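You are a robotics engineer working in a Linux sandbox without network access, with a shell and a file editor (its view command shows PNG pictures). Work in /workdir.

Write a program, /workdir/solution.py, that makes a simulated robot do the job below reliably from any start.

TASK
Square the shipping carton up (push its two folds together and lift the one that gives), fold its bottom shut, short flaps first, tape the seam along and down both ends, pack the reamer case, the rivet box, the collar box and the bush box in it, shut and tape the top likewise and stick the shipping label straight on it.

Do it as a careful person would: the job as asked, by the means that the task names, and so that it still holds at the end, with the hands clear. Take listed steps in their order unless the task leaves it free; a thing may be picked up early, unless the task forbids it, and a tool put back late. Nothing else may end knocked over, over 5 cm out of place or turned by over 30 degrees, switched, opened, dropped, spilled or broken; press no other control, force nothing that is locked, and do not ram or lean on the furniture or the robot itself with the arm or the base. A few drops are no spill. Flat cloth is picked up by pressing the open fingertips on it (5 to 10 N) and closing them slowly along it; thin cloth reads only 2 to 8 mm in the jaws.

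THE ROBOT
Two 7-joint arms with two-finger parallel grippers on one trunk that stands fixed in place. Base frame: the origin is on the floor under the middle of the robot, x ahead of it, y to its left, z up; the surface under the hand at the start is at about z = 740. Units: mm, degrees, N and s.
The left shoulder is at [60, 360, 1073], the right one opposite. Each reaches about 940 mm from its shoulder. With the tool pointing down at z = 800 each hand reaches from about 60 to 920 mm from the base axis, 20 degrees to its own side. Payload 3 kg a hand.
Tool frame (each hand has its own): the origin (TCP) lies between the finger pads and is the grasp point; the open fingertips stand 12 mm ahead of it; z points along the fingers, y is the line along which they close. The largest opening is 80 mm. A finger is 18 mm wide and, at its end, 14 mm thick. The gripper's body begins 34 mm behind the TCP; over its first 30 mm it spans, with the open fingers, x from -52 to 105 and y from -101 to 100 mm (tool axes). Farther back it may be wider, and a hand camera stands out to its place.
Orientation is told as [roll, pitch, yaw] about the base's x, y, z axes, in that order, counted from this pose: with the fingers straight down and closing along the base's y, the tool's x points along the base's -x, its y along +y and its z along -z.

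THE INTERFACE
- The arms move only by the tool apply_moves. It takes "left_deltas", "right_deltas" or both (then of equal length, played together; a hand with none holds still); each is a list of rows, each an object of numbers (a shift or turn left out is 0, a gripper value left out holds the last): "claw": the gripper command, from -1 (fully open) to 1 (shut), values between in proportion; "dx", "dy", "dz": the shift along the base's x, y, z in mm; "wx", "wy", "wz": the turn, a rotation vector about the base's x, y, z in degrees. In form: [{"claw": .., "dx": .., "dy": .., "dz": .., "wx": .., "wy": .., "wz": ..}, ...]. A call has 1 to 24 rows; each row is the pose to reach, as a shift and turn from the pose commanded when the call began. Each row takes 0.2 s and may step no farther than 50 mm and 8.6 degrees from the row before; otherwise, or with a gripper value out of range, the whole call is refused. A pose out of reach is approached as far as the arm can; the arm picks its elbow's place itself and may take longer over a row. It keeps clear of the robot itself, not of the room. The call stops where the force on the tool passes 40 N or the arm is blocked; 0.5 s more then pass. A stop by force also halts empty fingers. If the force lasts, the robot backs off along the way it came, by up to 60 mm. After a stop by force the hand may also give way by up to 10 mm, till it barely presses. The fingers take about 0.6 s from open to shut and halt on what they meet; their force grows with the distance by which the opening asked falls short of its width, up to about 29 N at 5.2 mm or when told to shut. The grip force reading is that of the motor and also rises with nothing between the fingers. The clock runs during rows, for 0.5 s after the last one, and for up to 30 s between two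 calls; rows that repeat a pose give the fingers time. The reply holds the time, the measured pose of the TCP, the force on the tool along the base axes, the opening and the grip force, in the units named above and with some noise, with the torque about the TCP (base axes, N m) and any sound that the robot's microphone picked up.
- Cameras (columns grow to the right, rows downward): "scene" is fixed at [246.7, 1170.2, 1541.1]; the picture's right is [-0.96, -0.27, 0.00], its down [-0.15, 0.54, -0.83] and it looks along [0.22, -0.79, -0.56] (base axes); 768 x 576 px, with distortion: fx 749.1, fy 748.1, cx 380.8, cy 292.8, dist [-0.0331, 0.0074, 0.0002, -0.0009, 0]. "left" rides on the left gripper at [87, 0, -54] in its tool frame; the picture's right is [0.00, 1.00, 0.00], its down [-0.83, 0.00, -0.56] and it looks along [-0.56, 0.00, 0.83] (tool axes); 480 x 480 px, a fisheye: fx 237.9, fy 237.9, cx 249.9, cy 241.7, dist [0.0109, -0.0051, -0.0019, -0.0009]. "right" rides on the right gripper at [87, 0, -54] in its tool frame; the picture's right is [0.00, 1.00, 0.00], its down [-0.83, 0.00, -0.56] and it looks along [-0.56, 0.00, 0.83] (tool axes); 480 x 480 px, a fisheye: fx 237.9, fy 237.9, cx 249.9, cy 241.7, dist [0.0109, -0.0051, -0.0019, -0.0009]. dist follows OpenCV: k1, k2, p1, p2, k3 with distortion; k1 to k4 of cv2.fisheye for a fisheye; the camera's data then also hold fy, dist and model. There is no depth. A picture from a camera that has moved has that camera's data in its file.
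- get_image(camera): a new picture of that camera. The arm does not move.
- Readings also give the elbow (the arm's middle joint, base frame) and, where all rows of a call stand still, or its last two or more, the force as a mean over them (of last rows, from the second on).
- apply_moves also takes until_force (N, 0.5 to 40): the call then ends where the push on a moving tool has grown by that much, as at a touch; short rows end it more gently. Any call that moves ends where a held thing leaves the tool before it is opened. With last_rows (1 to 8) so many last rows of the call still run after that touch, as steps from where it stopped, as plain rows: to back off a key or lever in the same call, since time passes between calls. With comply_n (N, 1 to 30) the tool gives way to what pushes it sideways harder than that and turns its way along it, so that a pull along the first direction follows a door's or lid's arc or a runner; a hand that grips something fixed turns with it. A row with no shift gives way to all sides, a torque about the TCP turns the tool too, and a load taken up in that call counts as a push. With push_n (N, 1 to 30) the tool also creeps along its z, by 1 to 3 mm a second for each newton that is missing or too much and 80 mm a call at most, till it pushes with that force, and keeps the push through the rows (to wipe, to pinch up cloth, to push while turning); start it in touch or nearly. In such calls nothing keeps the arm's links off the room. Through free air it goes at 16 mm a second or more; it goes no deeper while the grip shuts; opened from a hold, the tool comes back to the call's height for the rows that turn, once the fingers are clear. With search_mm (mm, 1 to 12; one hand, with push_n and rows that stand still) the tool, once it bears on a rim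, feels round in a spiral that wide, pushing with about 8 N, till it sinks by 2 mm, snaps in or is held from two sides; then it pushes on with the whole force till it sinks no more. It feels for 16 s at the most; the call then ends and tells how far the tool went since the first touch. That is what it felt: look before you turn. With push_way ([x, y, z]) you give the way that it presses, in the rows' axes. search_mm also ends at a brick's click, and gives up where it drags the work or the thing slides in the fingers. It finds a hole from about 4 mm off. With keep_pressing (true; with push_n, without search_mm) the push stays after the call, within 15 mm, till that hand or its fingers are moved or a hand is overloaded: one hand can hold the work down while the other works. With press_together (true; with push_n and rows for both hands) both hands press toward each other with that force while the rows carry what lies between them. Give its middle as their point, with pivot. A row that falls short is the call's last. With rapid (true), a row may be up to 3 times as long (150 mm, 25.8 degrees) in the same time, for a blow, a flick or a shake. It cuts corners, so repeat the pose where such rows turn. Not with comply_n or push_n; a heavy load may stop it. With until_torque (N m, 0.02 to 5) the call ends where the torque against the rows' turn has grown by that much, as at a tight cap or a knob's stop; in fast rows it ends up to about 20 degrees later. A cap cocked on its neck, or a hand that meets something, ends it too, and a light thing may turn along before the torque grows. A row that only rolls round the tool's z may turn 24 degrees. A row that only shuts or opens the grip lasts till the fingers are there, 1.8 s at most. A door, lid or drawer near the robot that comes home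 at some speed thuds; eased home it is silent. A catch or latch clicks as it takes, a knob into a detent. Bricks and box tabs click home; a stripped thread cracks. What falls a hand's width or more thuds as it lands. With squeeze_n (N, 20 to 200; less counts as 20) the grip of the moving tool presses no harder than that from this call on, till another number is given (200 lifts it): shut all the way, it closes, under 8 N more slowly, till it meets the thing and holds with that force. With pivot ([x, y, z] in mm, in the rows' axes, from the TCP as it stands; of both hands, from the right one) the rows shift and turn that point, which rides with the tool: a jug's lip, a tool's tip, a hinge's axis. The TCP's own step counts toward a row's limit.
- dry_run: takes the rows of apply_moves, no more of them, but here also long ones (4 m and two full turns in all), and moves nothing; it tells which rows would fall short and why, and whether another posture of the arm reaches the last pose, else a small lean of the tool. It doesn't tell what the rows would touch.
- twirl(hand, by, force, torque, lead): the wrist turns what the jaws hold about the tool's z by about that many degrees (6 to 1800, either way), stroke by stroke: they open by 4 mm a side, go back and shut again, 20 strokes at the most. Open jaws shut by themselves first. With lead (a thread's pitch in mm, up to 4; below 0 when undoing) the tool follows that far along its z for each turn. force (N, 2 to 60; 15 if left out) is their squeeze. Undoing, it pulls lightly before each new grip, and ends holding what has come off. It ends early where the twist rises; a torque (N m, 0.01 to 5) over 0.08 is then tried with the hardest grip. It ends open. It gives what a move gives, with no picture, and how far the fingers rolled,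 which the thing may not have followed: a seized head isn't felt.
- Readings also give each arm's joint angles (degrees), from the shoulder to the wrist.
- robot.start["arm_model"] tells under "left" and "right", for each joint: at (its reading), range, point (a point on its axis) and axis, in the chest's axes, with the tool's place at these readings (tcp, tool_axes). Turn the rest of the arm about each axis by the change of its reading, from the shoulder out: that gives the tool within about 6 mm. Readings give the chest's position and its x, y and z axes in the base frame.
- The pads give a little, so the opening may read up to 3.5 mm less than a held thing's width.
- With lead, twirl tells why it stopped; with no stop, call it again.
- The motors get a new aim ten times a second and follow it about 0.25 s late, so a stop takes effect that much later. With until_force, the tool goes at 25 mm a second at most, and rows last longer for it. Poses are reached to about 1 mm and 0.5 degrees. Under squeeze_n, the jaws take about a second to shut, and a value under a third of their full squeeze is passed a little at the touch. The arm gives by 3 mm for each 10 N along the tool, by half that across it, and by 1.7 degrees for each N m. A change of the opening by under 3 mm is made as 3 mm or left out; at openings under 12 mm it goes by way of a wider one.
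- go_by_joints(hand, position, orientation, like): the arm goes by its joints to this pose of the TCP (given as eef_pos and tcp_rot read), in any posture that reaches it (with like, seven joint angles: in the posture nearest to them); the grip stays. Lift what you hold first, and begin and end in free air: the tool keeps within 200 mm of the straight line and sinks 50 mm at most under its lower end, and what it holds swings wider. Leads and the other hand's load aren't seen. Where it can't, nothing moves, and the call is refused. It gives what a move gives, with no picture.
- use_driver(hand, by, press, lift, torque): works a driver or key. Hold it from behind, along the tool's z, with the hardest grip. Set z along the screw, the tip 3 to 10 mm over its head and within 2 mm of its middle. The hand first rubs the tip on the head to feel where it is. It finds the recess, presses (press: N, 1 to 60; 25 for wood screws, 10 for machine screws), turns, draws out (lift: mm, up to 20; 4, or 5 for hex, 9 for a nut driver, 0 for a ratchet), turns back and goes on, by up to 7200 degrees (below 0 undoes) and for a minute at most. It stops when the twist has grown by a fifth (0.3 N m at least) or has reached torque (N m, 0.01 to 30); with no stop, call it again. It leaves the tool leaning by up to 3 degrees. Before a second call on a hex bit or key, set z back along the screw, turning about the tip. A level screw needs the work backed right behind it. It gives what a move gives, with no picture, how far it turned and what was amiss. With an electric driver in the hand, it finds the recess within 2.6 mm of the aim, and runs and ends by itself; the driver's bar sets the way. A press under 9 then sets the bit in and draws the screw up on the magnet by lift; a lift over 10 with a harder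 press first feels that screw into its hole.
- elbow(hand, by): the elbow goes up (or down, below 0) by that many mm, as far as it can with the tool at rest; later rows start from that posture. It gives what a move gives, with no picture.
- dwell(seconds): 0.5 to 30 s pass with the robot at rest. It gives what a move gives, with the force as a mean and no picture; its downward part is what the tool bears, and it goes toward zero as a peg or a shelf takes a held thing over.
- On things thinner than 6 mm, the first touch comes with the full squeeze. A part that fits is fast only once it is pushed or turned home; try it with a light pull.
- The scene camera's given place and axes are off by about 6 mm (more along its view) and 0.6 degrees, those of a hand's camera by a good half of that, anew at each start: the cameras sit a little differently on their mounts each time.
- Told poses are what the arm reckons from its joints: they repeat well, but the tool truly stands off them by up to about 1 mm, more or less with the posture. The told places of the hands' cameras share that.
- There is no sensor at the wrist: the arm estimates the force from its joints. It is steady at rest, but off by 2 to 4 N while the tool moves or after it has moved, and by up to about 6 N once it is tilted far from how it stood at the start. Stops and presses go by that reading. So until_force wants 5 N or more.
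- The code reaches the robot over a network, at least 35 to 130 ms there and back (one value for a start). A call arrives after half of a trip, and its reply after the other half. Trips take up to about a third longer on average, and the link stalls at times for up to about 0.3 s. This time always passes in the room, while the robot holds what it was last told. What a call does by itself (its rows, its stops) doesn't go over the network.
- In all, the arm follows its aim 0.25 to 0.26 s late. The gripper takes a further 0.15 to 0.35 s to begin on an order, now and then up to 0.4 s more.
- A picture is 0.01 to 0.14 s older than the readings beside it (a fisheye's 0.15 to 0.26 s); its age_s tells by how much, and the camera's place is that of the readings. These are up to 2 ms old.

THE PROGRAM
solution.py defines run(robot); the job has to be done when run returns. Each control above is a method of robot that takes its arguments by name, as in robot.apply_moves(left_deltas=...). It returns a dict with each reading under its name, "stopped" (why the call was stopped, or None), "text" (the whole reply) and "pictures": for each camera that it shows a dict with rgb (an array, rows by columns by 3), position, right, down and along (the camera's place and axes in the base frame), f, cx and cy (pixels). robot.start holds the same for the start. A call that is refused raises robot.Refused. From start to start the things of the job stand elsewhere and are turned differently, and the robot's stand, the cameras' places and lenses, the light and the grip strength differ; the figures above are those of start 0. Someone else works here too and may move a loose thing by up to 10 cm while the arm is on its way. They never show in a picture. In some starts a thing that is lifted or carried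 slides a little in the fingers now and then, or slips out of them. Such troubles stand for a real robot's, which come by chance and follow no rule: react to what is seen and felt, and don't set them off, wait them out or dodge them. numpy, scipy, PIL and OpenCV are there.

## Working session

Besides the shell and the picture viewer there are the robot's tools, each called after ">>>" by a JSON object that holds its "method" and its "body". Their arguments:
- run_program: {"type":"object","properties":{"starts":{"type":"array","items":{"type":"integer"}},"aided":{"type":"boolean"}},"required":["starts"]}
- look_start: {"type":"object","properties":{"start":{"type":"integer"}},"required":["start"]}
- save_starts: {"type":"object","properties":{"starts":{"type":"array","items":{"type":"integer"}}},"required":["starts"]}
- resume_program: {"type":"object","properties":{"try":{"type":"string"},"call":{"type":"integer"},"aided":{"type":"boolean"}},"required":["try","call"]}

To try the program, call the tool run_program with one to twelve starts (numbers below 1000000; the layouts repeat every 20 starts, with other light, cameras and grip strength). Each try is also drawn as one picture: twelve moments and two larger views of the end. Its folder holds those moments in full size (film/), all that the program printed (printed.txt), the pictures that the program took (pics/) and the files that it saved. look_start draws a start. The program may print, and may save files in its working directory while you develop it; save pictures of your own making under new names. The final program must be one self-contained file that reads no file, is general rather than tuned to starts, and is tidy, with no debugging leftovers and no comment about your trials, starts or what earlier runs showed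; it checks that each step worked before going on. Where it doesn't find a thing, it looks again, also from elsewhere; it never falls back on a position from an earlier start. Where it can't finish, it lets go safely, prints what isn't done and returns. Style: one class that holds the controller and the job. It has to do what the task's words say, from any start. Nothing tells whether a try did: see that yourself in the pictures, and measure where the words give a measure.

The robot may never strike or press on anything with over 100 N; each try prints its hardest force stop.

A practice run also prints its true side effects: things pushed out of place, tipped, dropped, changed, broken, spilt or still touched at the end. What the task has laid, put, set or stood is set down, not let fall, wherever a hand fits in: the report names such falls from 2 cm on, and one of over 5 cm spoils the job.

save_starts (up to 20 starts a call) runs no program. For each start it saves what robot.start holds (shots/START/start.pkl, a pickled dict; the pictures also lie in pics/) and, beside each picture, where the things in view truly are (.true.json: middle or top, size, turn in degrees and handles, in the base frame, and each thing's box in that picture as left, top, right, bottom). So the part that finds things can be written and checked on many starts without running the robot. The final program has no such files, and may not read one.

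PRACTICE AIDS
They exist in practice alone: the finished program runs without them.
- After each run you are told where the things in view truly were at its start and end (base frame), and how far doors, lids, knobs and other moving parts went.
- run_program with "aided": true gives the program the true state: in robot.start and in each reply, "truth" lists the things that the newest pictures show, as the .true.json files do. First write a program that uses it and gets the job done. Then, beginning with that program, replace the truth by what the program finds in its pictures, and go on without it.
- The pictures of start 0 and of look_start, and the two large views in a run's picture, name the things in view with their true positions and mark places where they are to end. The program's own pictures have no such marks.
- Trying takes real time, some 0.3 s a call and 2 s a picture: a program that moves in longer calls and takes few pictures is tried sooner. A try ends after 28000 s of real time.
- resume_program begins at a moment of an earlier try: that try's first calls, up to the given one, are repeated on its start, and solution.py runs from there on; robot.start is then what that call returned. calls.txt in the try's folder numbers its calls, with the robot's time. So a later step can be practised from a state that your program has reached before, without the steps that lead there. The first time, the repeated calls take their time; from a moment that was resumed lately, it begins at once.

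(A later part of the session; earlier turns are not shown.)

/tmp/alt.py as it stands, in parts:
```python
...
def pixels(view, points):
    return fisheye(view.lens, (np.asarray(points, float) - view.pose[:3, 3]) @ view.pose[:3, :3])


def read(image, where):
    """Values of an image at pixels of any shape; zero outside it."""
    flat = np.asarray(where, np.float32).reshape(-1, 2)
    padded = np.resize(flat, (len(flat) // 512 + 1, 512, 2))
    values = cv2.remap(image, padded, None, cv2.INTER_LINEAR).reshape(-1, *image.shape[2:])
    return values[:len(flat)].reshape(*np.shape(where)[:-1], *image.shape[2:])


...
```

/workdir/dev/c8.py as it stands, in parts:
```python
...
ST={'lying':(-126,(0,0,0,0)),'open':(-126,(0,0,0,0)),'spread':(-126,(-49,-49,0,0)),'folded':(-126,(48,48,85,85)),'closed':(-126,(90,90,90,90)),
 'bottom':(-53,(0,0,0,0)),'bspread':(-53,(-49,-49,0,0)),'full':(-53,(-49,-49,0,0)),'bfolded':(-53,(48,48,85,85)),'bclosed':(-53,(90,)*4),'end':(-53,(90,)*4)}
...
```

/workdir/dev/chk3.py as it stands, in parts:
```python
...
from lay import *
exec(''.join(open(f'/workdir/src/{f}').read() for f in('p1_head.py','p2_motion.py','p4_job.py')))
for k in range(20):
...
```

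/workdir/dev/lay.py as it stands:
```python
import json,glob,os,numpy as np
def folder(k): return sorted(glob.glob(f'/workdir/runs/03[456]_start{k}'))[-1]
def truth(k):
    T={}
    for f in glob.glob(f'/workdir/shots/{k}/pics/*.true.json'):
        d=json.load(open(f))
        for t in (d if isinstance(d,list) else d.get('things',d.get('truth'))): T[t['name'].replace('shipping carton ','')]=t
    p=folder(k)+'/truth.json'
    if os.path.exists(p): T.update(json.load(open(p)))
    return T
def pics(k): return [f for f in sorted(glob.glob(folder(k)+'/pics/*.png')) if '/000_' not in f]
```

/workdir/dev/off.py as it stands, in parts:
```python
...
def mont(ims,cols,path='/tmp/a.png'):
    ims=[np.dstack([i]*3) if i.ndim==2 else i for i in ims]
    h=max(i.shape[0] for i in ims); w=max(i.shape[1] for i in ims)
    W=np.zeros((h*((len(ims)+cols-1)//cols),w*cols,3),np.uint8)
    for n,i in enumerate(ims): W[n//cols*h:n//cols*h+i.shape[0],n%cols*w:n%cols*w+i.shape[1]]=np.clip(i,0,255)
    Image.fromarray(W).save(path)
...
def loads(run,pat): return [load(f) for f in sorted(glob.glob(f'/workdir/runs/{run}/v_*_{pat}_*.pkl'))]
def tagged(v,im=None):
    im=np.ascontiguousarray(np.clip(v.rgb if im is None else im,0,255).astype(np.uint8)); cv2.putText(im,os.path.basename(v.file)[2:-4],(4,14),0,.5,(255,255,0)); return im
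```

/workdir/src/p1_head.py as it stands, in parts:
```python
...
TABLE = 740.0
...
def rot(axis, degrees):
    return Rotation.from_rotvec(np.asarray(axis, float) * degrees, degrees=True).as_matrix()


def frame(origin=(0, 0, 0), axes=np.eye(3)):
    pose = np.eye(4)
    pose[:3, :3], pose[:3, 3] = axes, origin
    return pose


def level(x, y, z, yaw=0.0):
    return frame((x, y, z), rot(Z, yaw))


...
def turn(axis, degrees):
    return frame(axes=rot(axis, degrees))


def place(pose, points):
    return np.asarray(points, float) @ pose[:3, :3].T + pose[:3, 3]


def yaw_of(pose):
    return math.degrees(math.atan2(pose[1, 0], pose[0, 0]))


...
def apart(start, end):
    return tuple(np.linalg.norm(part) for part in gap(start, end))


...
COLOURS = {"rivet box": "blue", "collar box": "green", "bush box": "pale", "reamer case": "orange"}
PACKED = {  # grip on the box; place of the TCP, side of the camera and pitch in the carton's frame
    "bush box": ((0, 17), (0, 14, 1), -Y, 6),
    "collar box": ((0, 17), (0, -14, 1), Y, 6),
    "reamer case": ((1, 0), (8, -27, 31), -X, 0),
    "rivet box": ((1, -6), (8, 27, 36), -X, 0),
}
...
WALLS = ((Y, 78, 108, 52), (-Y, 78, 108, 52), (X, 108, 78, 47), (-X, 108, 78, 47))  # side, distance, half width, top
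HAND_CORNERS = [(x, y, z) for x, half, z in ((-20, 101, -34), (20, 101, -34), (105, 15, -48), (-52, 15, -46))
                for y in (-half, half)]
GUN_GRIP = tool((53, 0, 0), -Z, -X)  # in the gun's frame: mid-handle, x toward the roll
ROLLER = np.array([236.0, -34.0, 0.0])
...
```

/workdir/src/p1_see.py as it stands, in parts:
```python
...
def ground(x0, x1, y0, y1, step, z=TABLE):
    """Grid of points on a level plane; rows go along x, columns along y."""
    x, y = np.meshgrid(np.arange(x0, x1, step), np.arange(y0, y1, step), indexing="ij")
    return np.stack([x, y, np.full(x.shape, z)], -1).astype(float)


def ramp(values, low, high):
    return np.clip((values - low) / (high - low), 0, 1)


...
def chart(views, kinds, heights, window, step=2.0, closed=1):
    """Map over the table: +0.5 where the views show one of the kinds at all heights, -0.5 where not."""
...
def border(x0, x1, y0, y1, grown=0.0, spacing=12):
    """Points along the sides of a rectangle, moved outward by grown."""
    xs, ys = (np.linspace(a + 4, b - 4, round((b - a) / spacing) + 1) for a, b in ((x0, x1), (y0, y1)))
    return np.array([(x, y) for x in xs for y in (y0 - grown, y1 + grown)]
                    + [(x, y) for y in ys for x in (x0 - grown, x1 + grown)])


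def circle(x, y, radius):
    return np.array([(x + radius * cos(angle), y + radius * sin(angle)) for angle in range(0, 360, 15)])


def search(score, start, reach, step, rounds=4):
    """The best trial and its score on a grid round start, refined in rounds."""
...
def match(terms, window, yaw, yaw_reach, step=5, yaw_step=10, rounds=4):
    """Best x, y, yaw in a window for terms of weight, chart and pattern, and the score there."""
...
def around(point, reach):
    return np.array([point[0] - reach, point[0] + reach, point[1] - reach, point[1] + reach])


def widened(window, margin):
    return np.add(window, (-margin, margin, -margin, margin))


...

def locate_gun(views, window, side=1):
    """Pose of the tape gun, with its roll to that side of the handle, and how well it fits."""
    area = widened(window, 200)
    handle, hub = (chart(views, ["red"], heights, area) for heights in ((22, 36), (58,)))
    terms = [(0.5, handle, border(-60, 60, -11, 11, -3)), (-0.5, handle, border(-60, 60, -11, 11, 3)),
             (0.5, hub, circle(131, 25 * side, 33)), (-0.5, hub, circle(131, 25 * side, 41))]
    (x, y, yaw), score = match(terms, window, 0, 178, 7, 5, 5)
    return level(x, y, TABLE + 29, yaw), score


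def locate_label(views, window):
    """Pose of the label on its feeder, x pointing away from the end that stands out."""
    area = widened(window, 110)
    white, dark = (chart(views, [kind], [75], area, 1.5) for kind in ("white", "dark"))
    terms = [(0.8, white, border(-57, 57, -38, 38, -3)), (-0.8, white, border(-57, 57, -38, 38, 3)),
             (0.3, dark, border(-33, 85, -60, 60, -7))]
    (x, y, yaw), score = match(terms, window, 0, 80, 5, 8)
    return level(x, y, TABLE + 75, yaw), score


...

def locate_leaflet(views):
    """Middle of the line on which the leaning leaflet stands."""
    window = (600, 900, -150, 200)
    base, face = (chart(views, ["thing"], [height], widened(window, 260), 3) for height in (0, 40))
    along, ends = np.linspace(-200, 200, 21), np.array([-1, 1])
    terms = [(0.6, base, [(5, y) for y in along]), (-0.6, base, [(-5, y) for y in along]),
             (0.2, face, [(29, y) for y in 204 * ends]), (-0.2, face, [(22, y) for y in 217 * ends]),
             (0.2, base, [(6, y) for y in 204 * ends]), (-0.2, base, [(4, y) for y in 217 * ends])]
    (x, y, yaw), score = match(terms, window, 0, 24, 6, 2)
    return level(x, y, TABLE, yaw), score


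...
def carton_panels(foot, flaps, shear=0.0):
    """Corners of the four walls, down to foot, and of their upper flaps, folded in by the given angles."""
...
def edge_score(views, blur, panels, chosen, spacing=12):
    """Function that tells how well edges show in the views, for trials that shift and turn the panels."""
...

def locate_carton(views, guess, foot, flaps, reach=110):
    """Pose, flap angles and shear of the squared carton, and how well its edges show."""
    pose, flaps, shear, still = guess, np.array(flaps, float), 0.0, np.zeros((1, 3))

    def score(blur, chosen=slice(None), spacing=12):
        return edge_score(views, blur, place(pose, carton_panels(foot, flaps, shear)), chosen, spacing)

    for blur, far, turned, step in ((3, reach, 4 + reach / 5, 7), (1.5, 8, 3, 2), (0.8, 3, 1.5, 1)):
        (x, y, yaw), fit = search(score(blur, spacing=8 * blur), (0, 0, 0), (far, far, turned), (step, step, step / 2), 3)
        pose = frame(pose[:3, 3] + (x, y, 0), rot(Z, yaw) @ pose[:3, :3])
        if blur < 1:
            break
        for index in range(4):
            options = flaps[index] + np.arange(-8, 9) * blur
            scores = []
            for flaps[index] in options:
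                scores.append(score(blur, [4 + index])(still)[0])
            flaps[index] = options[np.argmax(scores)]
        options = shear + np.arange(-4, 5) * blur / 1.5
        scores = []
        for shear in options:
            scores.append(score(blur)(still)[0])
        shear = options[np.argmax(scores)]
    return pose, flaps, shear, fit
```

View /workdir/runs/041_start16/film.png

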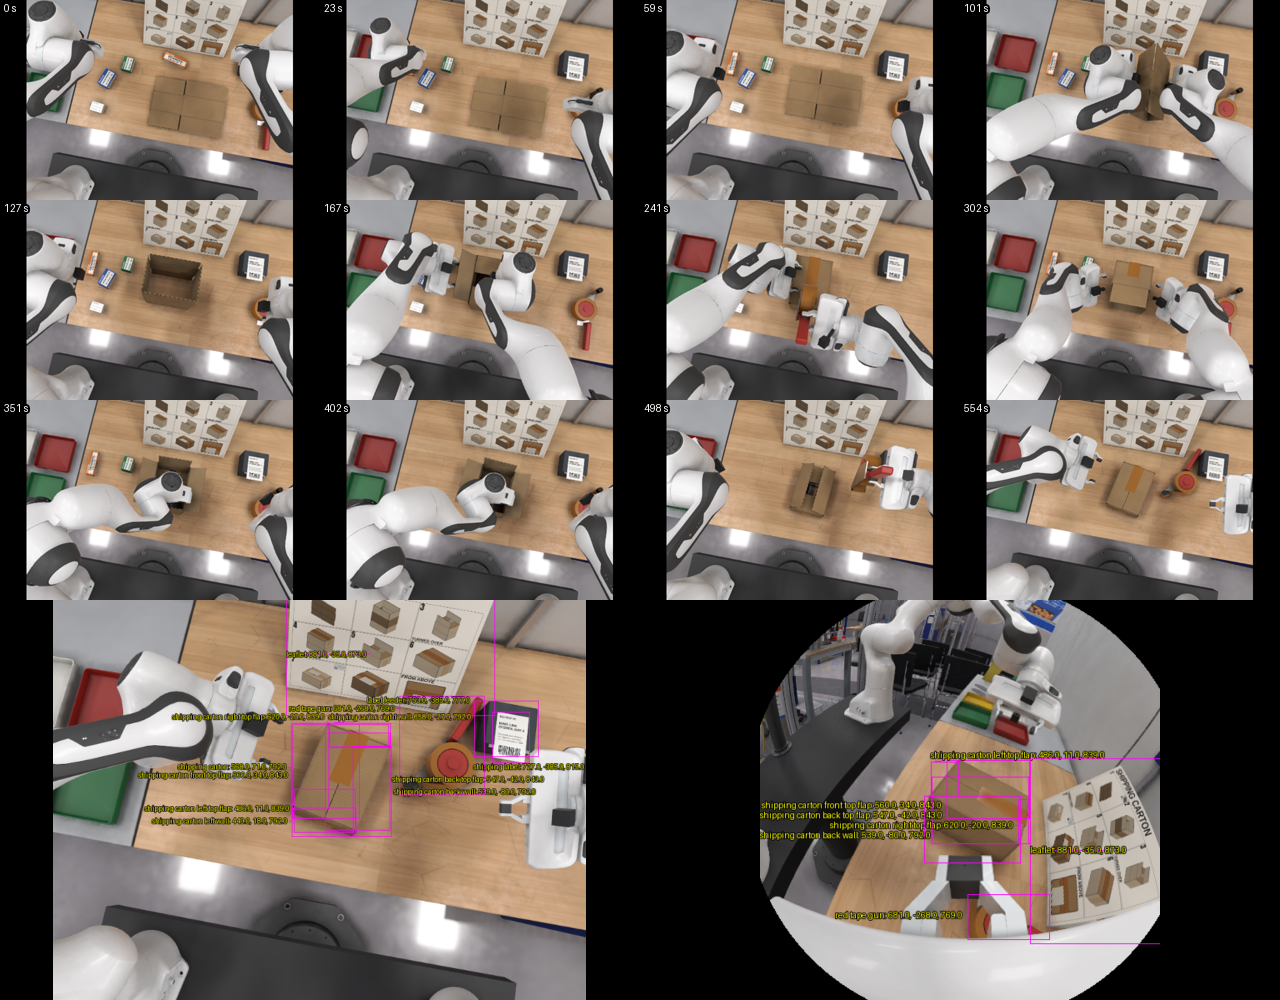

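```bash
cd /workdir; ./lg 047_start24 190 | sed -n '1,60p'; ./lg 047_start24 190 | grep -E "run_tape|feel_roller|take_gun|return_gun" | head -45
```

```text
#1 t=1.6 look_over L [534 230 1121] [0 19 0] F[0 -1 -1] o0 R [535 -229 1120] [0 19 0] F[-1 0 -1] o0 
#4 t=3.7 look_over L [580 221 983] [0 9 40] F[-1 0 0] o80 R [579 -219 983] [0 9 -40] F[-1 0 0] o80 
#7 t=8.2 look_over L [506 234 983] [0 9 -100] F[0 -2 2] o80 R [506 -234 983] [0 9 100] F[0 0 0] o80 
 SURVEY spot [540. 52.7] edges 312.0 468.0 leaflet [705.6 -7.4] rivet box [380.3 137.5] collar box [506.5 165.2] bush box [404.6 262.3] reamer case [603.5 289. ]
#10 t=19.8 stand_by L [480 393 1060] [0 0 0] F[0 -2 0] o80 R [480 -287 1060] [0 0 0] F[-1 0 0] o80 
#11 t=23.5 pick L [380 138 859] [0 0 -69] F[0 -1 0] o71 
 SEEN rivet box [382.3 137.2 776. ] -69.4 fit 0.92 err [-0.7 0.2] -0.4 tilt 0
#13 t=25.6 pick L [382 138 796] [0 0 -70] F[0 -2 2] o71 
#14 t=27.6 pick L [383 138 770] [0 0 -70] F[0 0 0] o71 
#15 t=29.4 pick L [383 138 770] [0 0 -70] F[0 -1 0] o55 
#16 t=31.8 pick L [382 138 815] [0 0 -70] F[0 0 -2] o55 
#17 t=32.8 pick L [382 138 815] [0 0 -70] F[0 -1 -2] o55 
#19 t=36.5 set_down L [587 408 782] [0 0 0] F[0 -2 -2] o55 
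#20 t=38.2 set_down L [587 408 770] [0 0 0] F[-1 0 1] o55 
#21 t=39.6 set_down L [587 408 769] [0 0 0] F[0 0 1] o69 
#22 t=41.0 set_down L [587 408 860] [0 0 0] F[0 0 -1] o69 
 SEEN rivet box [587.3 409.7 776. ] 0.0 fit 0.96 err [-0.7 1.7] 0.0 tilt 0
#24 t=43.8 pick L [506 165 860] [0 0 34] F[-1 -1 0] o66 
 SEEN collar box [506.5 166. 776. ] 35.0 fit 0.95 err [-0.5 2. ] 0.0 tilt 0
#26 t=45.9 pick L [506 166 796] [0 0 35] F[0 -1 3] o66 
#27 t=47.9 pick L [506 166 770] [0 0 35] F[0 -1 2] o66 
#28 t=49.7 pick L [506 166 770] [0 0 35] F[-1 -1 1] o50 
#29 t=52.1 pick L [506 167 815] [0 0 35] F[-1 0 -1] o50 
#30 t=53.1 pick L [506 167 815] [0 0 35] F[-1 0 -1] o50 
#32 t=57.6 set_down L [707 409 782] [0 0 0] F[-1 0 0] o50 
#33 t=59.2 set_down L [708 408 770] [0 0 0] F[0 1 2] o50 
#34 t=60.9 set_down L [707 408 769] [0 0 0] F[0 0 1] o64 
#35 t=62.3 set_down L [707 408 860] [0 0 0] F[-1 -1 1] o64 
 SEEN collar box [705.8 409.7 776. ] 0.0 fit 0.94 err [-1.2 1.7] 0.0 tilt 0
#37 t=66.2 find_flat L [446 98 1003] [0 9 -90] F[-1 -2 1] o64 R [446 -328 1003] [0 9 90] F[0 1 0] o80 
 SEEN shipping carton [430.3 -39.8 740. ] -75.3 fit 0.69 err [1.3 2.2] 0.7 tilt 0
#40 t=69.3 slide_flat L [403 4 785] [0 0 -68] F[0 -1 0] o60 R [497 -228 784] [0 0 112] F[1 0 2] o60 
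#41 t=71.0 slide_flat L [402 3 764] [0 0 -68] F[-1 -2 1] o60 R [496 -228 764] [0 0 112] F[1 1 1] o60 
#42 t=72.8 slide_flat L [402 3 762] [0 0 -68] F[-2 -1 9] o60 R [496 -228 765] [0 0 112] F[-2 -1 10] o60 
#43 t=76.2 slide_flat L [524 101 762] [0 0 -83] F[-2 -4 8] o60 R [556 -146 765] [0 0 97] F[-1 -2 7] o60 
#44 t=77.5 slide_flat L [524 102 815] [0 0 -83] F[0 -1 0] o60 R [556 -146 817] [0 0 98] F[0 1 0] o60 
#45 t=80.1 find_flat L [450 100 1003] [0 9 -90] F[-1 -1 0] o60 R [449 -325 1003] [0 9 90] F[0 -1 -1] o60 
 SEEN shipping carton [537.1 50.9 740. ] -90.3 fit 0.61
#48 t=83.1 stand_by L [480 393 1060] [0 0 -90] F[0 -3 2] o60 R [480 -287 1060] [0 0 90] F[0 0 1] o60 
#49 t=85.9 square L [538 177 770] [0 0 -90] F[1 -1 1] o60 R [536 -226 770] [0 0 90] F[0 0 0] o60 
#50 t=87.0 square L [538 178 754] [0 0 -90] F[-1 -1 0] o60 R [536 -225 754] [0 0 89] F[-2 0 2] o60 
#51 t=88.4 square L [538 165 754] [0 0 -90] F[-1 1 0] o60 R [536 -213 755] [0 0 89] F[-1 -2 1] o60 
#52 t=90.6 square L [538 164 754] [0 1 -90] F[-2 24 4] o60 R [536 -213 755] [0 0 89] F[-1 -25 3] o60 
#53 t=96.0 square L [538 154 821] [0 0 -90] F[0 7 1] o60 R [536 -214 754] [0 0 89] F[0 -12 0] o60 
#54 t=97.5 square L [538 151 832] [0 0 -90] F[0 6 2] o60 R [536 -214 754] [0 0 89] F[0 -7 -1] o60 
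#55 t=99.7 square L [538 140 856] [0 0 -90] F[-4 6 1] o60 R [536 -204 803] [0 0 89] F[1 -7 0] o60 
#56 t=104.5 square L [537 51 937] [0 -22 -90] F[-1 1 3] o60 R [536 -118 885] [0 -18 90] F[0 -2 1] o60 
#57 t=125.1 square L [537 51 937] [0 -22 -90] F[-1 1 3] o60 R [536 -118 885] [0 -18 90] F[0 -3 1] o60 
#58 t=129.9 square L [541 169 773] [2 -32 -91] F[0 -6 29] o60 R [536 -81 898] [0 0 89] F[-2 -1 1] o60 
#59 t=131.9 square R [536 -136 892] [0 0 89] F[1 0 0] o60 
#60 t=133.8 square L [542 195 772] [2 -32 -91] F[-1 -5 29] o60 
#61 t=137.6 eyes L [660 161 1007] [0 -11 -135] F[-1 -1 0] o60 R [414 -84 1006] [0 -11 45] F[-2 0 1] o60 
#64 t=140.2 eyes L [537 223 1007] [0 -11 -90] F[0 -1 0] o60 R [537 -145 1007] [0 -11 90] F[0 0 0] o60 
#67 t=142.3 stand_by L [480 392 1060] [0 0 -90] F[-1 -2 0] o60 R [480 -287 1060] [0 0 90] F[0 1 0] o60 
#68 t=146.1 tip_over L [537 191 844] [55 -30 -125] F[-1 0 1] o60 R [535 -115 844] [-55 -30 125] F[0 0 2] o60 
#69 t=147.4 tip_over L [536 172 844] [54 -30 -125] F[0 -1 -1] o60 R [535 -94 845] [-55 -30 125] F[0 -2 1] o60 
#70 t=149.6 tip_over L [536 162 844] [54 -30 -125] F[1 7 0] o60 R [535 -85 844] [-55 -30 125] F[0 -10 0] o60 
#71 t=153.6 tip_over L [568 176 877] [-55 -30 -55] F[-2 7 2] o60 R [568 -71 877] [55 -30 54] F[-1 -9 -1] o60 
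#72 t=155.1 tip_over L [567 176 869] [-55 -30 -55] F[-3 8 7] o60 R [568 -71 868] [55 -30 54] F[-2 -10 1] o60 
#73 t=156.7 tip_over L [567 205 868] [-55 -30 -55] F[-3 -3 2] o60 R [567 -100 869] [55 -30 54] F[-1 0 -1] o60 
#130 t=260.9 take_gun R [507 -532 959] [0 0 -7] F[-2 0 1] o56 
#132 t=262.6 take_gun R [470 -534 814] [0 0 -8] F[0 -1 1] o56 
#133 t=265.2 take_gun R [471 -533 769] [0 0 -8] F[0 0 0] o56 
#134 t=267.3 take_gun R [471 -534 769] [0 0 -8] F[0 -1 0] o22 
#135 t=270.7 take_gun R [472 -532 1000] [0 0 -8] F[1 -1 -4] o22 
#136 t=272.4 take_gun R [471 -533 999] [0 0 -8] F[0 1 -4] o22 
#138 t=277.1 feel_roller R [542 -138 949] [90 80 0] F[-1 0 -1] o22 
#139 t=280.0 feel_roller R [541 -138 941] [90 80 0] F[0 -1 -2] o22 stopped in row 12 (right hand): the force on the tool changed by as much as was asked; the commanded pose now lies on the r
#140 t=281.1 feel_roller L [480 393 1060] [0 0 -50] F[-1 -2 1] o80 R [542 -137 941] [90 80 0] F[0 -1 -3] o22 
#141 t=282.8 feel_roller R [542 -137 1136] [90 80 0] F[-2 0 -3] o22 
#143 t=285.7 run_tape L [494 52 990] [0 -30 -50] F[0 0 0] o60 
#144 t=287.3 run_tape L [494 53 945] [0 -30 -50] F[-2 -1 7] o60 
#145 t=289.4 run_tape L [494 52 933] [0 -30 -50] F[-4 -3 19] o59 
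#146 t=292.4 run_tape R [690 54 1061] [91 84 2] F[0 0 -2] o22 
#147 t=295.0 run_tape R [663 52 1062] [91 82 1] F[6 0 -2] o22 heard: rip
#148 t=297.6 run_tape R [663 52 1101] [90 82 0] F[6 -1 -4] o22 heard: rip
#149 t=300.1 run_tape R [657 54 1118] [89 82 -1] F[2 0 -2] o22 
#150 t=302.5 run_tape R [594 54 1120] [90 80 0] F[1 2 3] o22 heard: rip, rip
#151 t=305.1 run_tape L [543 113 951] [0 -50 -90] F[-2 -1 1] o60 
#152 t=307.0 run_tape L [543 112 933] [0 -50 -90] F[-6 0 22] o80 
#153 t=312.4 run_tape R [368 54 1091] [90 48 0] F[2 1 7] o22 heard: rip, rip, rip, rip
#154 t=313.6 run_tape R [340 53 1087] [90 46 0] F[0 0 7] o22 heard: rip
#155 t=319.0 run_tape R [256 53 1015] [90 19 0] F[1 0 -4] o22 
#156 t=321.4 run_tape R [243 54 976] [90 10 0] F[-2 0 -1] o22 
#157 t=323.4 run_tape R [249 53 976] [90 11 0] F[-11 1 -2] o22 heard: rip
#158 t=326.5 run_tape R [249 54 932] [90 11 0] F[-8 1 -3] o22 heard: rip
#159 t=328.1 run_tape R [292 53 1001] [90 35 0] F[0 0 -4] o22 
#160 t=329.5 run_tape R [316 53 1020] [90 44 0] F[-3 0 -3] o22 
#161 t=330.7 run_tape R [334 54 1033] [90 51 0] F[-4 0 -2] o22 heard: snap
#162 t=332.9 run_tape R [346 54 1140] [90 65 0] F[0 -2 -4] o22 
#163 t=335.4 run_tape L [543 217 1051] [-1 -50 -90] F[-1 -2 2] o80 R [521 -176 1156] [88 85 -2] F[-2 1 -3] o22 
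#164 t=340.2 return_gun R [472 -534 785] [0 0 -8] F[0 -1 -3] o22 
#165 t=341.8 return_gun R [472 -533 769] [0 -1 -8] F[-3 0 1] o22 
#166 t=343.4 return_gun R [472 -533 768] [0 0 -8] F[-1 0 0] o56 
#167 t=345.4 return_gun R [471 -533 970] [0 0 -8] F[-1 0 0] o56 
#307 t=593.3 take_gun R [506 -538 959] [0 0 -8] F[-1 -1 0] o56 
#309 t=595.3 take_gun R [473 -533 814] [0 0 -8] F[-1 -1 1] o56 
#310 t=597.9 take_gun R [473 -533 769] [0 0 -7] F[1 0 1] o56 
#311 t=600.1 take_gun R [472 -533 769] [0 0 -7] F[1 0 0] o22 
#312 t=602.7 take_gun R [473 -534 999] [0 0 -7] F[0 -1 -6] o22 
#313 t=603.8 take_gun R [473 -534 998] [0 0 -7] F[-1 -1 -5] o22 
#315 t=608.4 feel_roller R [542 -138 949] [90 80 0] F[-1 -1 -4] o22 
#316 t=611.3 feel_roller R [543 -138 941] [90 80 0] F[2 0 -2] o22 stopped in row 11 (right hand): the force on the tool changed by as much as was asked; the commanded pose now lies on the ro
#317 t=612.4 feel_roller L [480 393 1060] [0 0 -50] F[0 0 1] o80 R [543 -138 941] [90 80 0] F[1 0 -2] o22 
#318 t=614.0 feel_roller R [541 -137 1137] [89 80 -1] F[-2 1 -4] o22 
```

```bash
cd /workdir/dev; cat > d1.py <<'E'
from off import *
R='047_start24'
V=loads(R,'packed')+loads(R,'full-d')+loads(R,'pressed')+loads(R,'labelheld')
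mont([tagged(v)[:400] for v in V],4)
E
python3 d1.py
```

```text
(no output)
```

View /tmp/a.png

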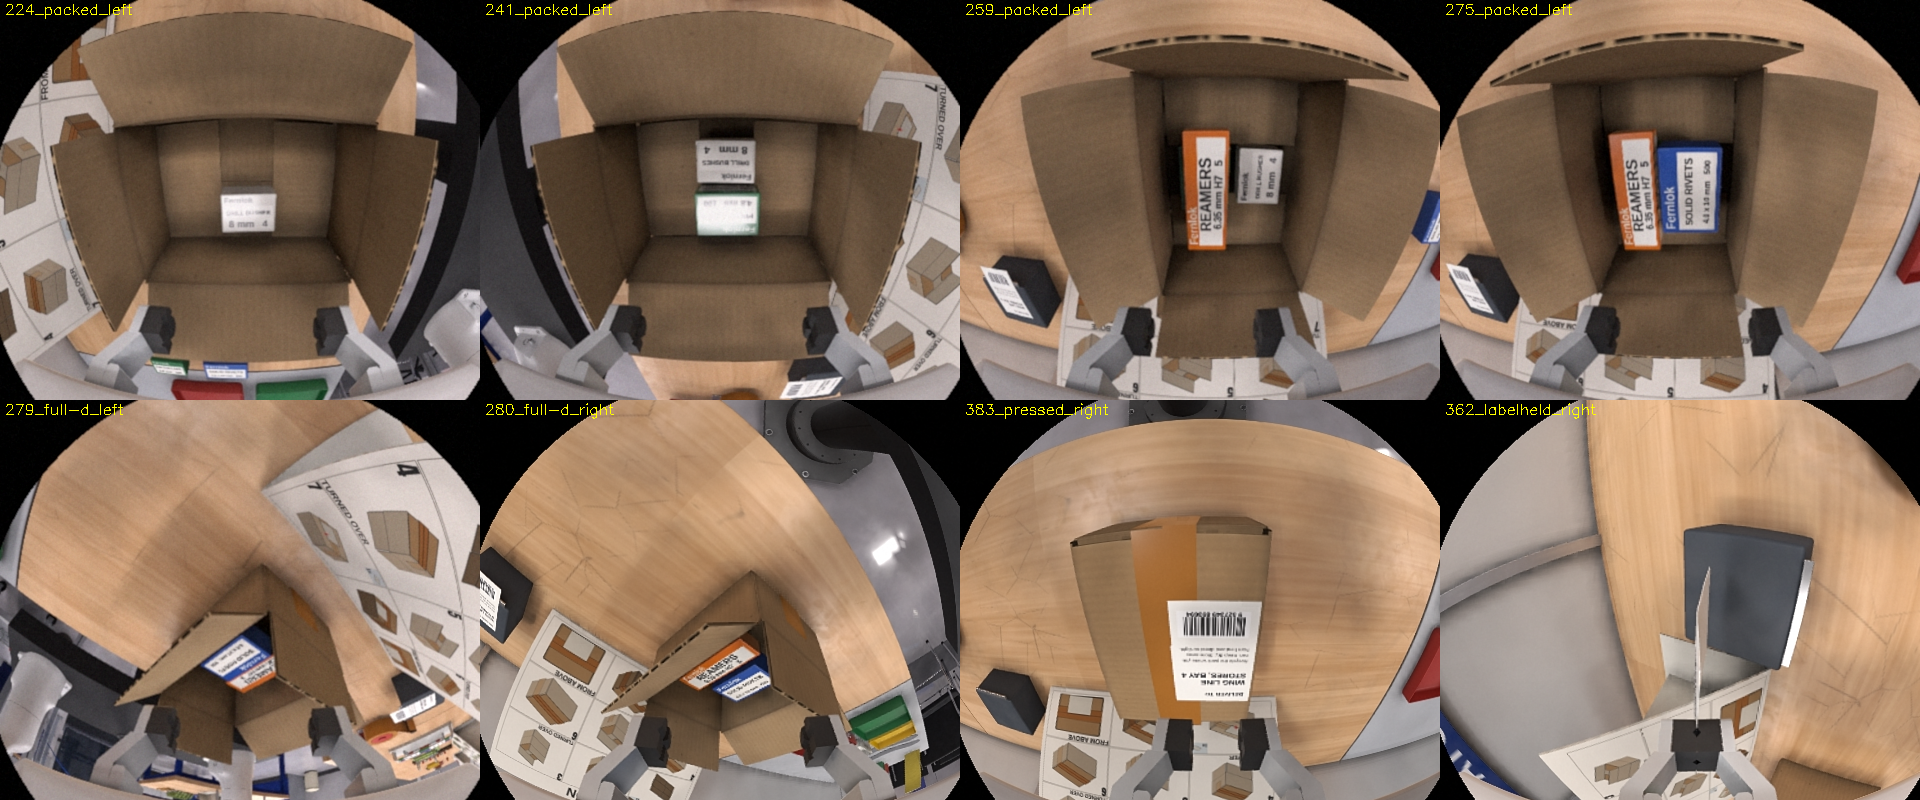

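```bash
cd /workdir/dev; cat > d2.py <<'E'
from off import *
R='047_start24'
V=loads(R,'lying-d')+loads(R,'closed-d')+loads(R,'find_flat')+loads(R,'look_over')
L=level(705.6,-7.4,740,0)
import json
T=json.loads(lay.LAY)['4'] if hasattr(lay,'LAY') else None
ims=[]
for v in [V[-6],V[-5],V[1],V[3]]:
    u,w=np.meshgrid(np.arange(215,-215,-.9),np.arange(330,0,-.9))
    P=place(L,np.stack([w*0.59,u,w*0.81],-1))
    ims.append(read(v.rgb,pixels(v,P)))
mont(ims,2)
E
python3 d2.py; ls /workdir/start0/pics /workdir/pics | head -20
```

```text
/workdir/pics:

/workdir/start0/pics:
000_left.json
000_left.png
000_right.json
000_right.png
000_scene.json
000_scene.png
```

View /tmp/a.png

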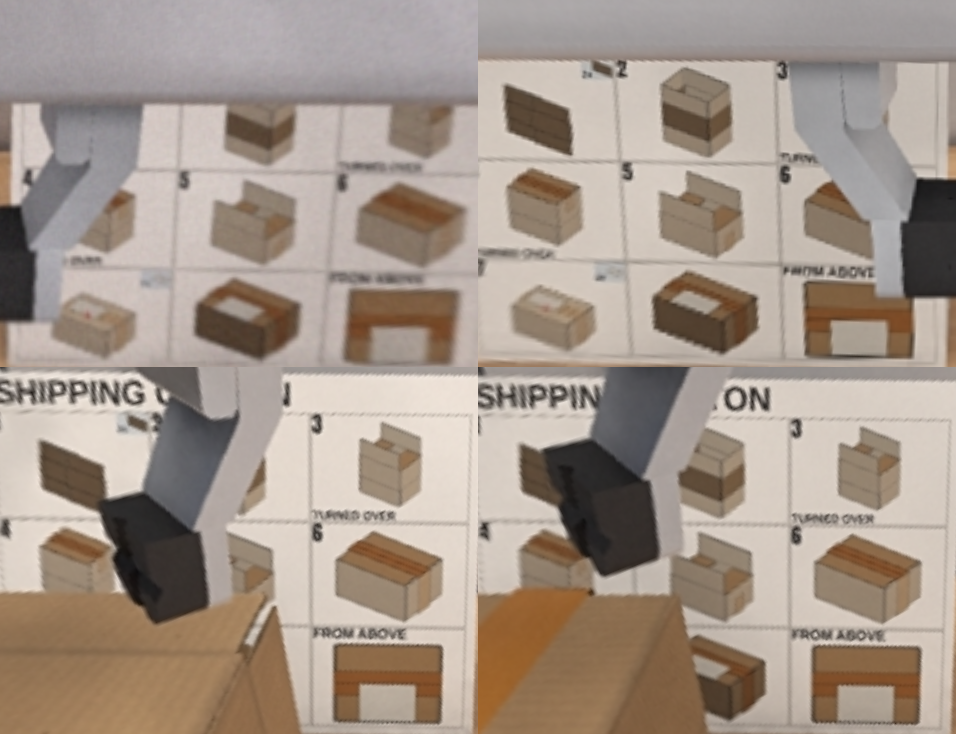

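```bash
cd /workdir; cp -r src src_047; cd src; python3 - <<'E'
import re
def sub(f,a,b,n=1):
    s=open(f).read(); assert s.count(a)>=1,(f,a); open(f,'w').write(s.replace(a,b) if n==0 else s.replace(a,b,n))
# ---- head
sub('p1_head.py','''HAND_CORNERS = [(x, y, z) for x, half, z in ((-20, 101, -34), (20, 101, -34), (105, 15, -48), (-52, 15, -46))
                for y in (-half, half)]
''','''OPEN, SPREAD, FOLDED, CLOSED = (0, 0, 0, 0), (-49, -49, 0, 0), (48, 48, 85, 85), (90, 90, 90, 90)  # flap angles
OUTLOOKS = ((560, 330, 1150, 25, -100), (470, 230, 1200, 15, 0), (400, 380, 1130, 15, -40), (620, 190, 1150, 20, 40))
HAND_CORNERS = [(105, 15, -48), (20, 101, -34), (-20, 101, -34), (-52, 15, -46),
                (-52, -15, -46), (-20, -101, -34), (20, -101, -34), (105, -15, -48)]
''')
# ---- see
sub('p1_see.py','''def locate_gun(views, window, side=1):
    """Pose of the tape gun, with its roll to that side of the handle, and how well it fits."""
    area = widened(window, 200)
    handle, hub = (chart(views, ["red"], heights, area) for heights in ((22, 36), (58,)))
    terms = [(0.5, handle, border(-60, 60, -11, 11, -3)), (-0.5, handle, border(-60, 60, -11, 11, 3)),
             (0.5, hub, circle(131, 25 * side, 33)), (-0.5, hub, circle(131, 25 * side, 41))]
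    (x, y, yaw), score = match(terms, window, 0, 178, 7, 5, 5)
    return level(x, y, TABLE + 29, yaw), score


def locate_label(views, window):
    """Pose of the label on its feeder, x pointing away from the end that stands out."""
    area = widened(window, 110)
    white, dark = (chart(views, [kind], [75], area, 1.5) for kind in ("white", "dark"))
    terms = [(0.8, white, border(-57, 57, -38, 38, -3)), (-0.8, white, border(-57, 57, -38, 38, 3)),
             (0.3, dark, border(-33, 85, -60, 60, -7))]
    (x, y, yaw), score = match(terms, window, 0, 80, 5, 8)
    return level(x, y, TABLE + 75, yaw), score
''','''def locate_gun(views, window, side=1):
    """Pose of the tape gun, with its roll to that side of the handle, and how well it fits."""
    area = widened(window, 200)
    handle, hub = (chart(views, ["red"], heights, area) for heights in ((22, 36), (58,)))
    terms = [(0.5, handle, border(-60, 60, -11, 11, -3)), (-0.5, handle, border(-60, 60, -11, 11, 3)),
             (0.5, hub, circle(131, 25 * side, 33)), (-0.5, hub, circle(131, 25 * side, 41))]
    (x, y, yaw), score = match(terms, window, 0, 178, 7, 5, 5)
    return level(x, y, TABLE + 29, yaw) @ turn(X, 90 - 90 * side), score


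def locate_label(views, window, height=75, feeder=0.3):
    """Pose of the label at a height; on its feeder, x points away from the end that stands out."""
    area = widened(window, 110)
    white, dark = (chart(views, [kind], [height], area, 1.5) for kind in ("white", "dark"))
    terms = [(0.8, white, border(-57, 57, -38, 38, -3)), (-0.8, white, border(-57, 57, -38, 38, 3)),
             (feeder, dark, border(-33, 85, -60, 60, -7))]
    (x, y, yaw), score = match(terms, window, 0, 80, 5, 8)
    return level(x, y, TABLE + height, yaw), score
''')
sub('p1_see.py','''def locate_leaflet(views):
    """Middle of the line on which the leaning leaflet stands."""
    window = (600, 900, -150, 200)
''','''def locate_leaflet(views, window):
    """Middle of the line on which the leaning leaflet stands."""
''')
s=open('p1_see.py').read(); s=s[:s.index('def locate_carton')]+'''def locate_carton(views, guess, foot, expected, reach=110):
    """Pose, flap angles and shear of the squared carton, and how well its edges show."""
    pose, flaps, shear, still = guess, np.array(expected, float), 0.0, np.zeros((1, 3))

    def score(blur, chosen=slice(None), spacing=12):
        return edge_score(views, blur, place(pose, carton_panels(foot, flaps, shear)), chosen, spacing)

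    for blur, far, turned, step in ((3, reach, 4 + reach / 5, 7), (1.5, 8, 3, 2), (0.8, 3, 1.5, 1)):
        (x, y, yaw), fit = search(score(blur, spacing=8 * blur), (0, 0, 0), (far, far, turned), (step, step, step / 2), 3)
        pose = frame(pose[:3, 3] + (x, y, 0), rot(Z, yaw) @ pose[:3, :3])
        if blur < 1:
            break
        for index in range(4):
            options = expected[index] + np.arange(-24, 25, 3) if blur > 2 else np.arange(-90, 93, 2)
            scores = []
            for flaps[index] in options:
                scores.append(score(blur, [4 + index])(still)[0])
            flaps[index] = options[np.argmax(scores - 0.2 * ramp(np.abs(options - expected[index]), 10, 35))]
        options = shear + np.arange(-4, 5) * blur / 1.5
        scores = []
        for shear in options:
            scores.append(score(blur)(still)[0])
        shear = options[np.argmax(scores)]
    return pose, flaps, shear, fit


def taped_share(views, carton):
    """Least share of tape seen on the near and far half of the seam and down each end."""
    across = np.array([-62, -50, -12, -4, 4, 12, 50, 62])
    shares = []
    for end in (1, -1):
        view = max(views, key=lambda view: end * place(np.linalg.inv(carton), view.pose[:3, 3])[0])
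        for strip in ([(end * x, 53) for x in range(5, 100, 10)], [(end * 108, z) for z in range(8, 45, 6)]):
            points = place(carton, [[(x, y, z) for y in across] for x, z in strip])
            warmth = read(view.colours, pixels(view, points)) @ (1, 1, 0)
            seam, beside = np.median(warmth[:, 2:6], 1), np.median(warmth[:, [0, 1, 6, 7]], 1)
            shares.append(np.mean(seam - beside > 0.08))
    return min(shares)


def seen_inside(view, carton, name):
    """Area in square millimetres that shows a box's colour within the carton's walls."""
    points = place(carton, ground(-100, 101, -70, 71, 2, 20).reshape(-1, 3))
    return 4 * read(view.kinds[COLOURS[name]] * view.seen, pixels(view, points)).sum()
'''
open('p1_see.py','w').write(s)
E
cd ../dev; cat > d3.py <<'E'
from c8 import *
R='047_start24'
for tag,(foot,flaps) in ST.items():
  for kind in 'ds':
    V=loads(R,f'{tag}-{kind}')[-2:]; g=V[0].d['carton']; g=g@turn(X,90) if tag=='lying' else g
    t=time.time(); pose,fl,sh,fit=locate_carton(V,g,foot,flaps); t=time.time()-t
    s=f'{tag:8}{kind} {fl.astype(int)} sh {sh:.0f} fit {fit:.2f} {t:.1f}s tape {taped_share(V,pose):.2f} |'
    if kind=='d' and tag!='lying':
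      for o in (OPEN,SPREAD,FOLDED,CLOSED):
        if o!=flaps: p,fl,sh,fit=locate_carton(V,g,foot,o); s+=f' {apart(p,pose)[0]:.0f}mm {fl.astype(int)} {fit:.2f};'
    print(s,flush=True)
for v in loads(R,'packed'): print([int(seen_inside(v,v.d['carton'],n)) for n in PACKED])
for v in loads(R,'pressed')+loads(R,'laid')+loads(R,'end-d'):
    c=v.d['carton']; p,f=locate_label([v],around(place(c,(0,37,0)),80),106,0); print(v.d['tag'],(np.linalg.inv(c)@p)[:3,3],yaw_of(np.linalg.inv(c)@p),f)
for v in loads(R,'find_label')+loads(R,'labelheld'): p,f=locate_label([v],around(v.d['label'][:,3],20)); print(p[:3,3],f)
E
python3 d3.py
```

```text
lying   d [ 0 -4  0 -2] sh -2 fit 0.41 1.8s tape 0.00 |
lying   s [ 0 -6  0 -2] sh -2 fit 0.41 1.6s tape 0.00 |
open    d [4 0 4 6] sh 0 fit 0.43 1.7s tape 0.00 | 1mm [ 4 -2  0 -2] 0.45; 0mm [4 0 4 6] 0.43; 0mm [2 0 4 4] 0.45;
open    s [0 0 2 0] sh 0 fit 0.48 1.5s tape 0.00 |
spread  d [-50 -52   0   0] sh 0 fit 0.43 1.7s tape 0.00 | 2mm [8 4 0 0] 0.35; 1mm [-50 -48  84  86] 0.39; 1mm [-50 -50  84   0] 0.41;
spread  s [-46 -52   2   0] sh 0 fit 0.43 1.5s tape 0.00 |
folded  d [52 50 88 88] sh 2 fit 0.46 1.7s tape 0.00 | 1mm [ 50  52 -12 -10] 0.40; 1mm [ 50  52 -12 -10] 0.40; 1mm [50 52 88 88] 0.44;
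folded  s [52 50 82 82] sh 0 fit 0.44 1.4s tape 0.00 |
closed  d [78 76 84 88] sh 0 fit 0.33 1.8s tape 1.00 | 0mm [-10   8  10 -14] 0.31; 0mm [-30  66  10 -14] 0.31; 0mm [58 56 86 86] 0.36;
closed  s [80 80 84 84] sh 1 fit 0.40 1.7s tape 0.14 |
bottom  d [ 0  0 -2 -2] sh 0 fit 0.45 1.6s tape 0.00 | 0mm [ 4  0 -4 -2] 0.46; 0mm [ 4  0  4 -2] 0.46; 0mm [ 4  0  4 -2] 0.46;
bottom  s [-2 -4  6  0] sh -1 fit 0.50 1.3s tape 0.00 |
bspread d [-52 -50  -2   0] sh 0 fit 0.44 1.6s tape 0.10 | 1mm [ 6 10  0  0] 0.37; 1mm [-50 -52  86  86] 0.37; 1mm [-50 -52  86  86] 0.37;
bspread s [-48 -50  -2   0] sh 0 fit 0.44 1.2s tape 0.00 |
full    d [-50 -50  -2   2] sh -1 fit 0.42 1.2s tape 0.10 | 1mm [6 4 0 2] 0.38; 1mm [-48 -48  -2  -2] 0.43; 1mm [-48 -48  88  88] 0.37;
full    s [-50 -48   2   0] sh 0 fit 0.44 1.2s tape 0.00 |
bfolded d [52 50 88 88] sh 0 fit 0.45 1.1s tape 0.00 | 0mm [ 52  50 -10 -10] 0.41; 0mm [ 52  50 -10 -10] 0.41; 0mm [52 50 88 90] 0.45;
bfolded s [52 50 82 82] sh -1 fit 0.49 1.1s tape 0.00 |
bclosed d [80 78 84 88] sh 0 fit 0.34 1.1s tape 1.00 | 0mm [10  6  8 58] 0.31; 1mm [ 80 -60   8  58] 0.30; 1mm [58 58 88 58] 0.33;
bclosed s [80 80 88 88] sh -1 fit 0.42 1.0s tape 0.00 |
end     d [90 90 92 60] sh 0 fit 0.40 1.2s tape 0.70 | 2mm [ 88  90 -16  58] 0.39; 2mm [-32  90 -12  58] 0.36; 1mm [58 58 88 58] 0.35;
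end     s [86 88 90 90] sh -1 fit 0.45 1.3s tape 0.00 |
[2283, 0, 60, 0]
[4824, 419, 71, 0]
[4711, 137, 2043, 3]
[5588, 4, 2117, 2363]
pressed [ 3.48 38.12 53.  ] 0.0 0.5968219
laid [ 5.  37.8 53. ] -0.512 0.6651195
end-d [ 5.48 39.32 53.  ] -0.768 0.6502937
end-d [ 4.68 37.8  53.  ] -0.512 0.40610576
[ 694.52 -330.48  815.  ] 0.5898369
[ 718.04 -341.92  815.  ] 0.07101129
```

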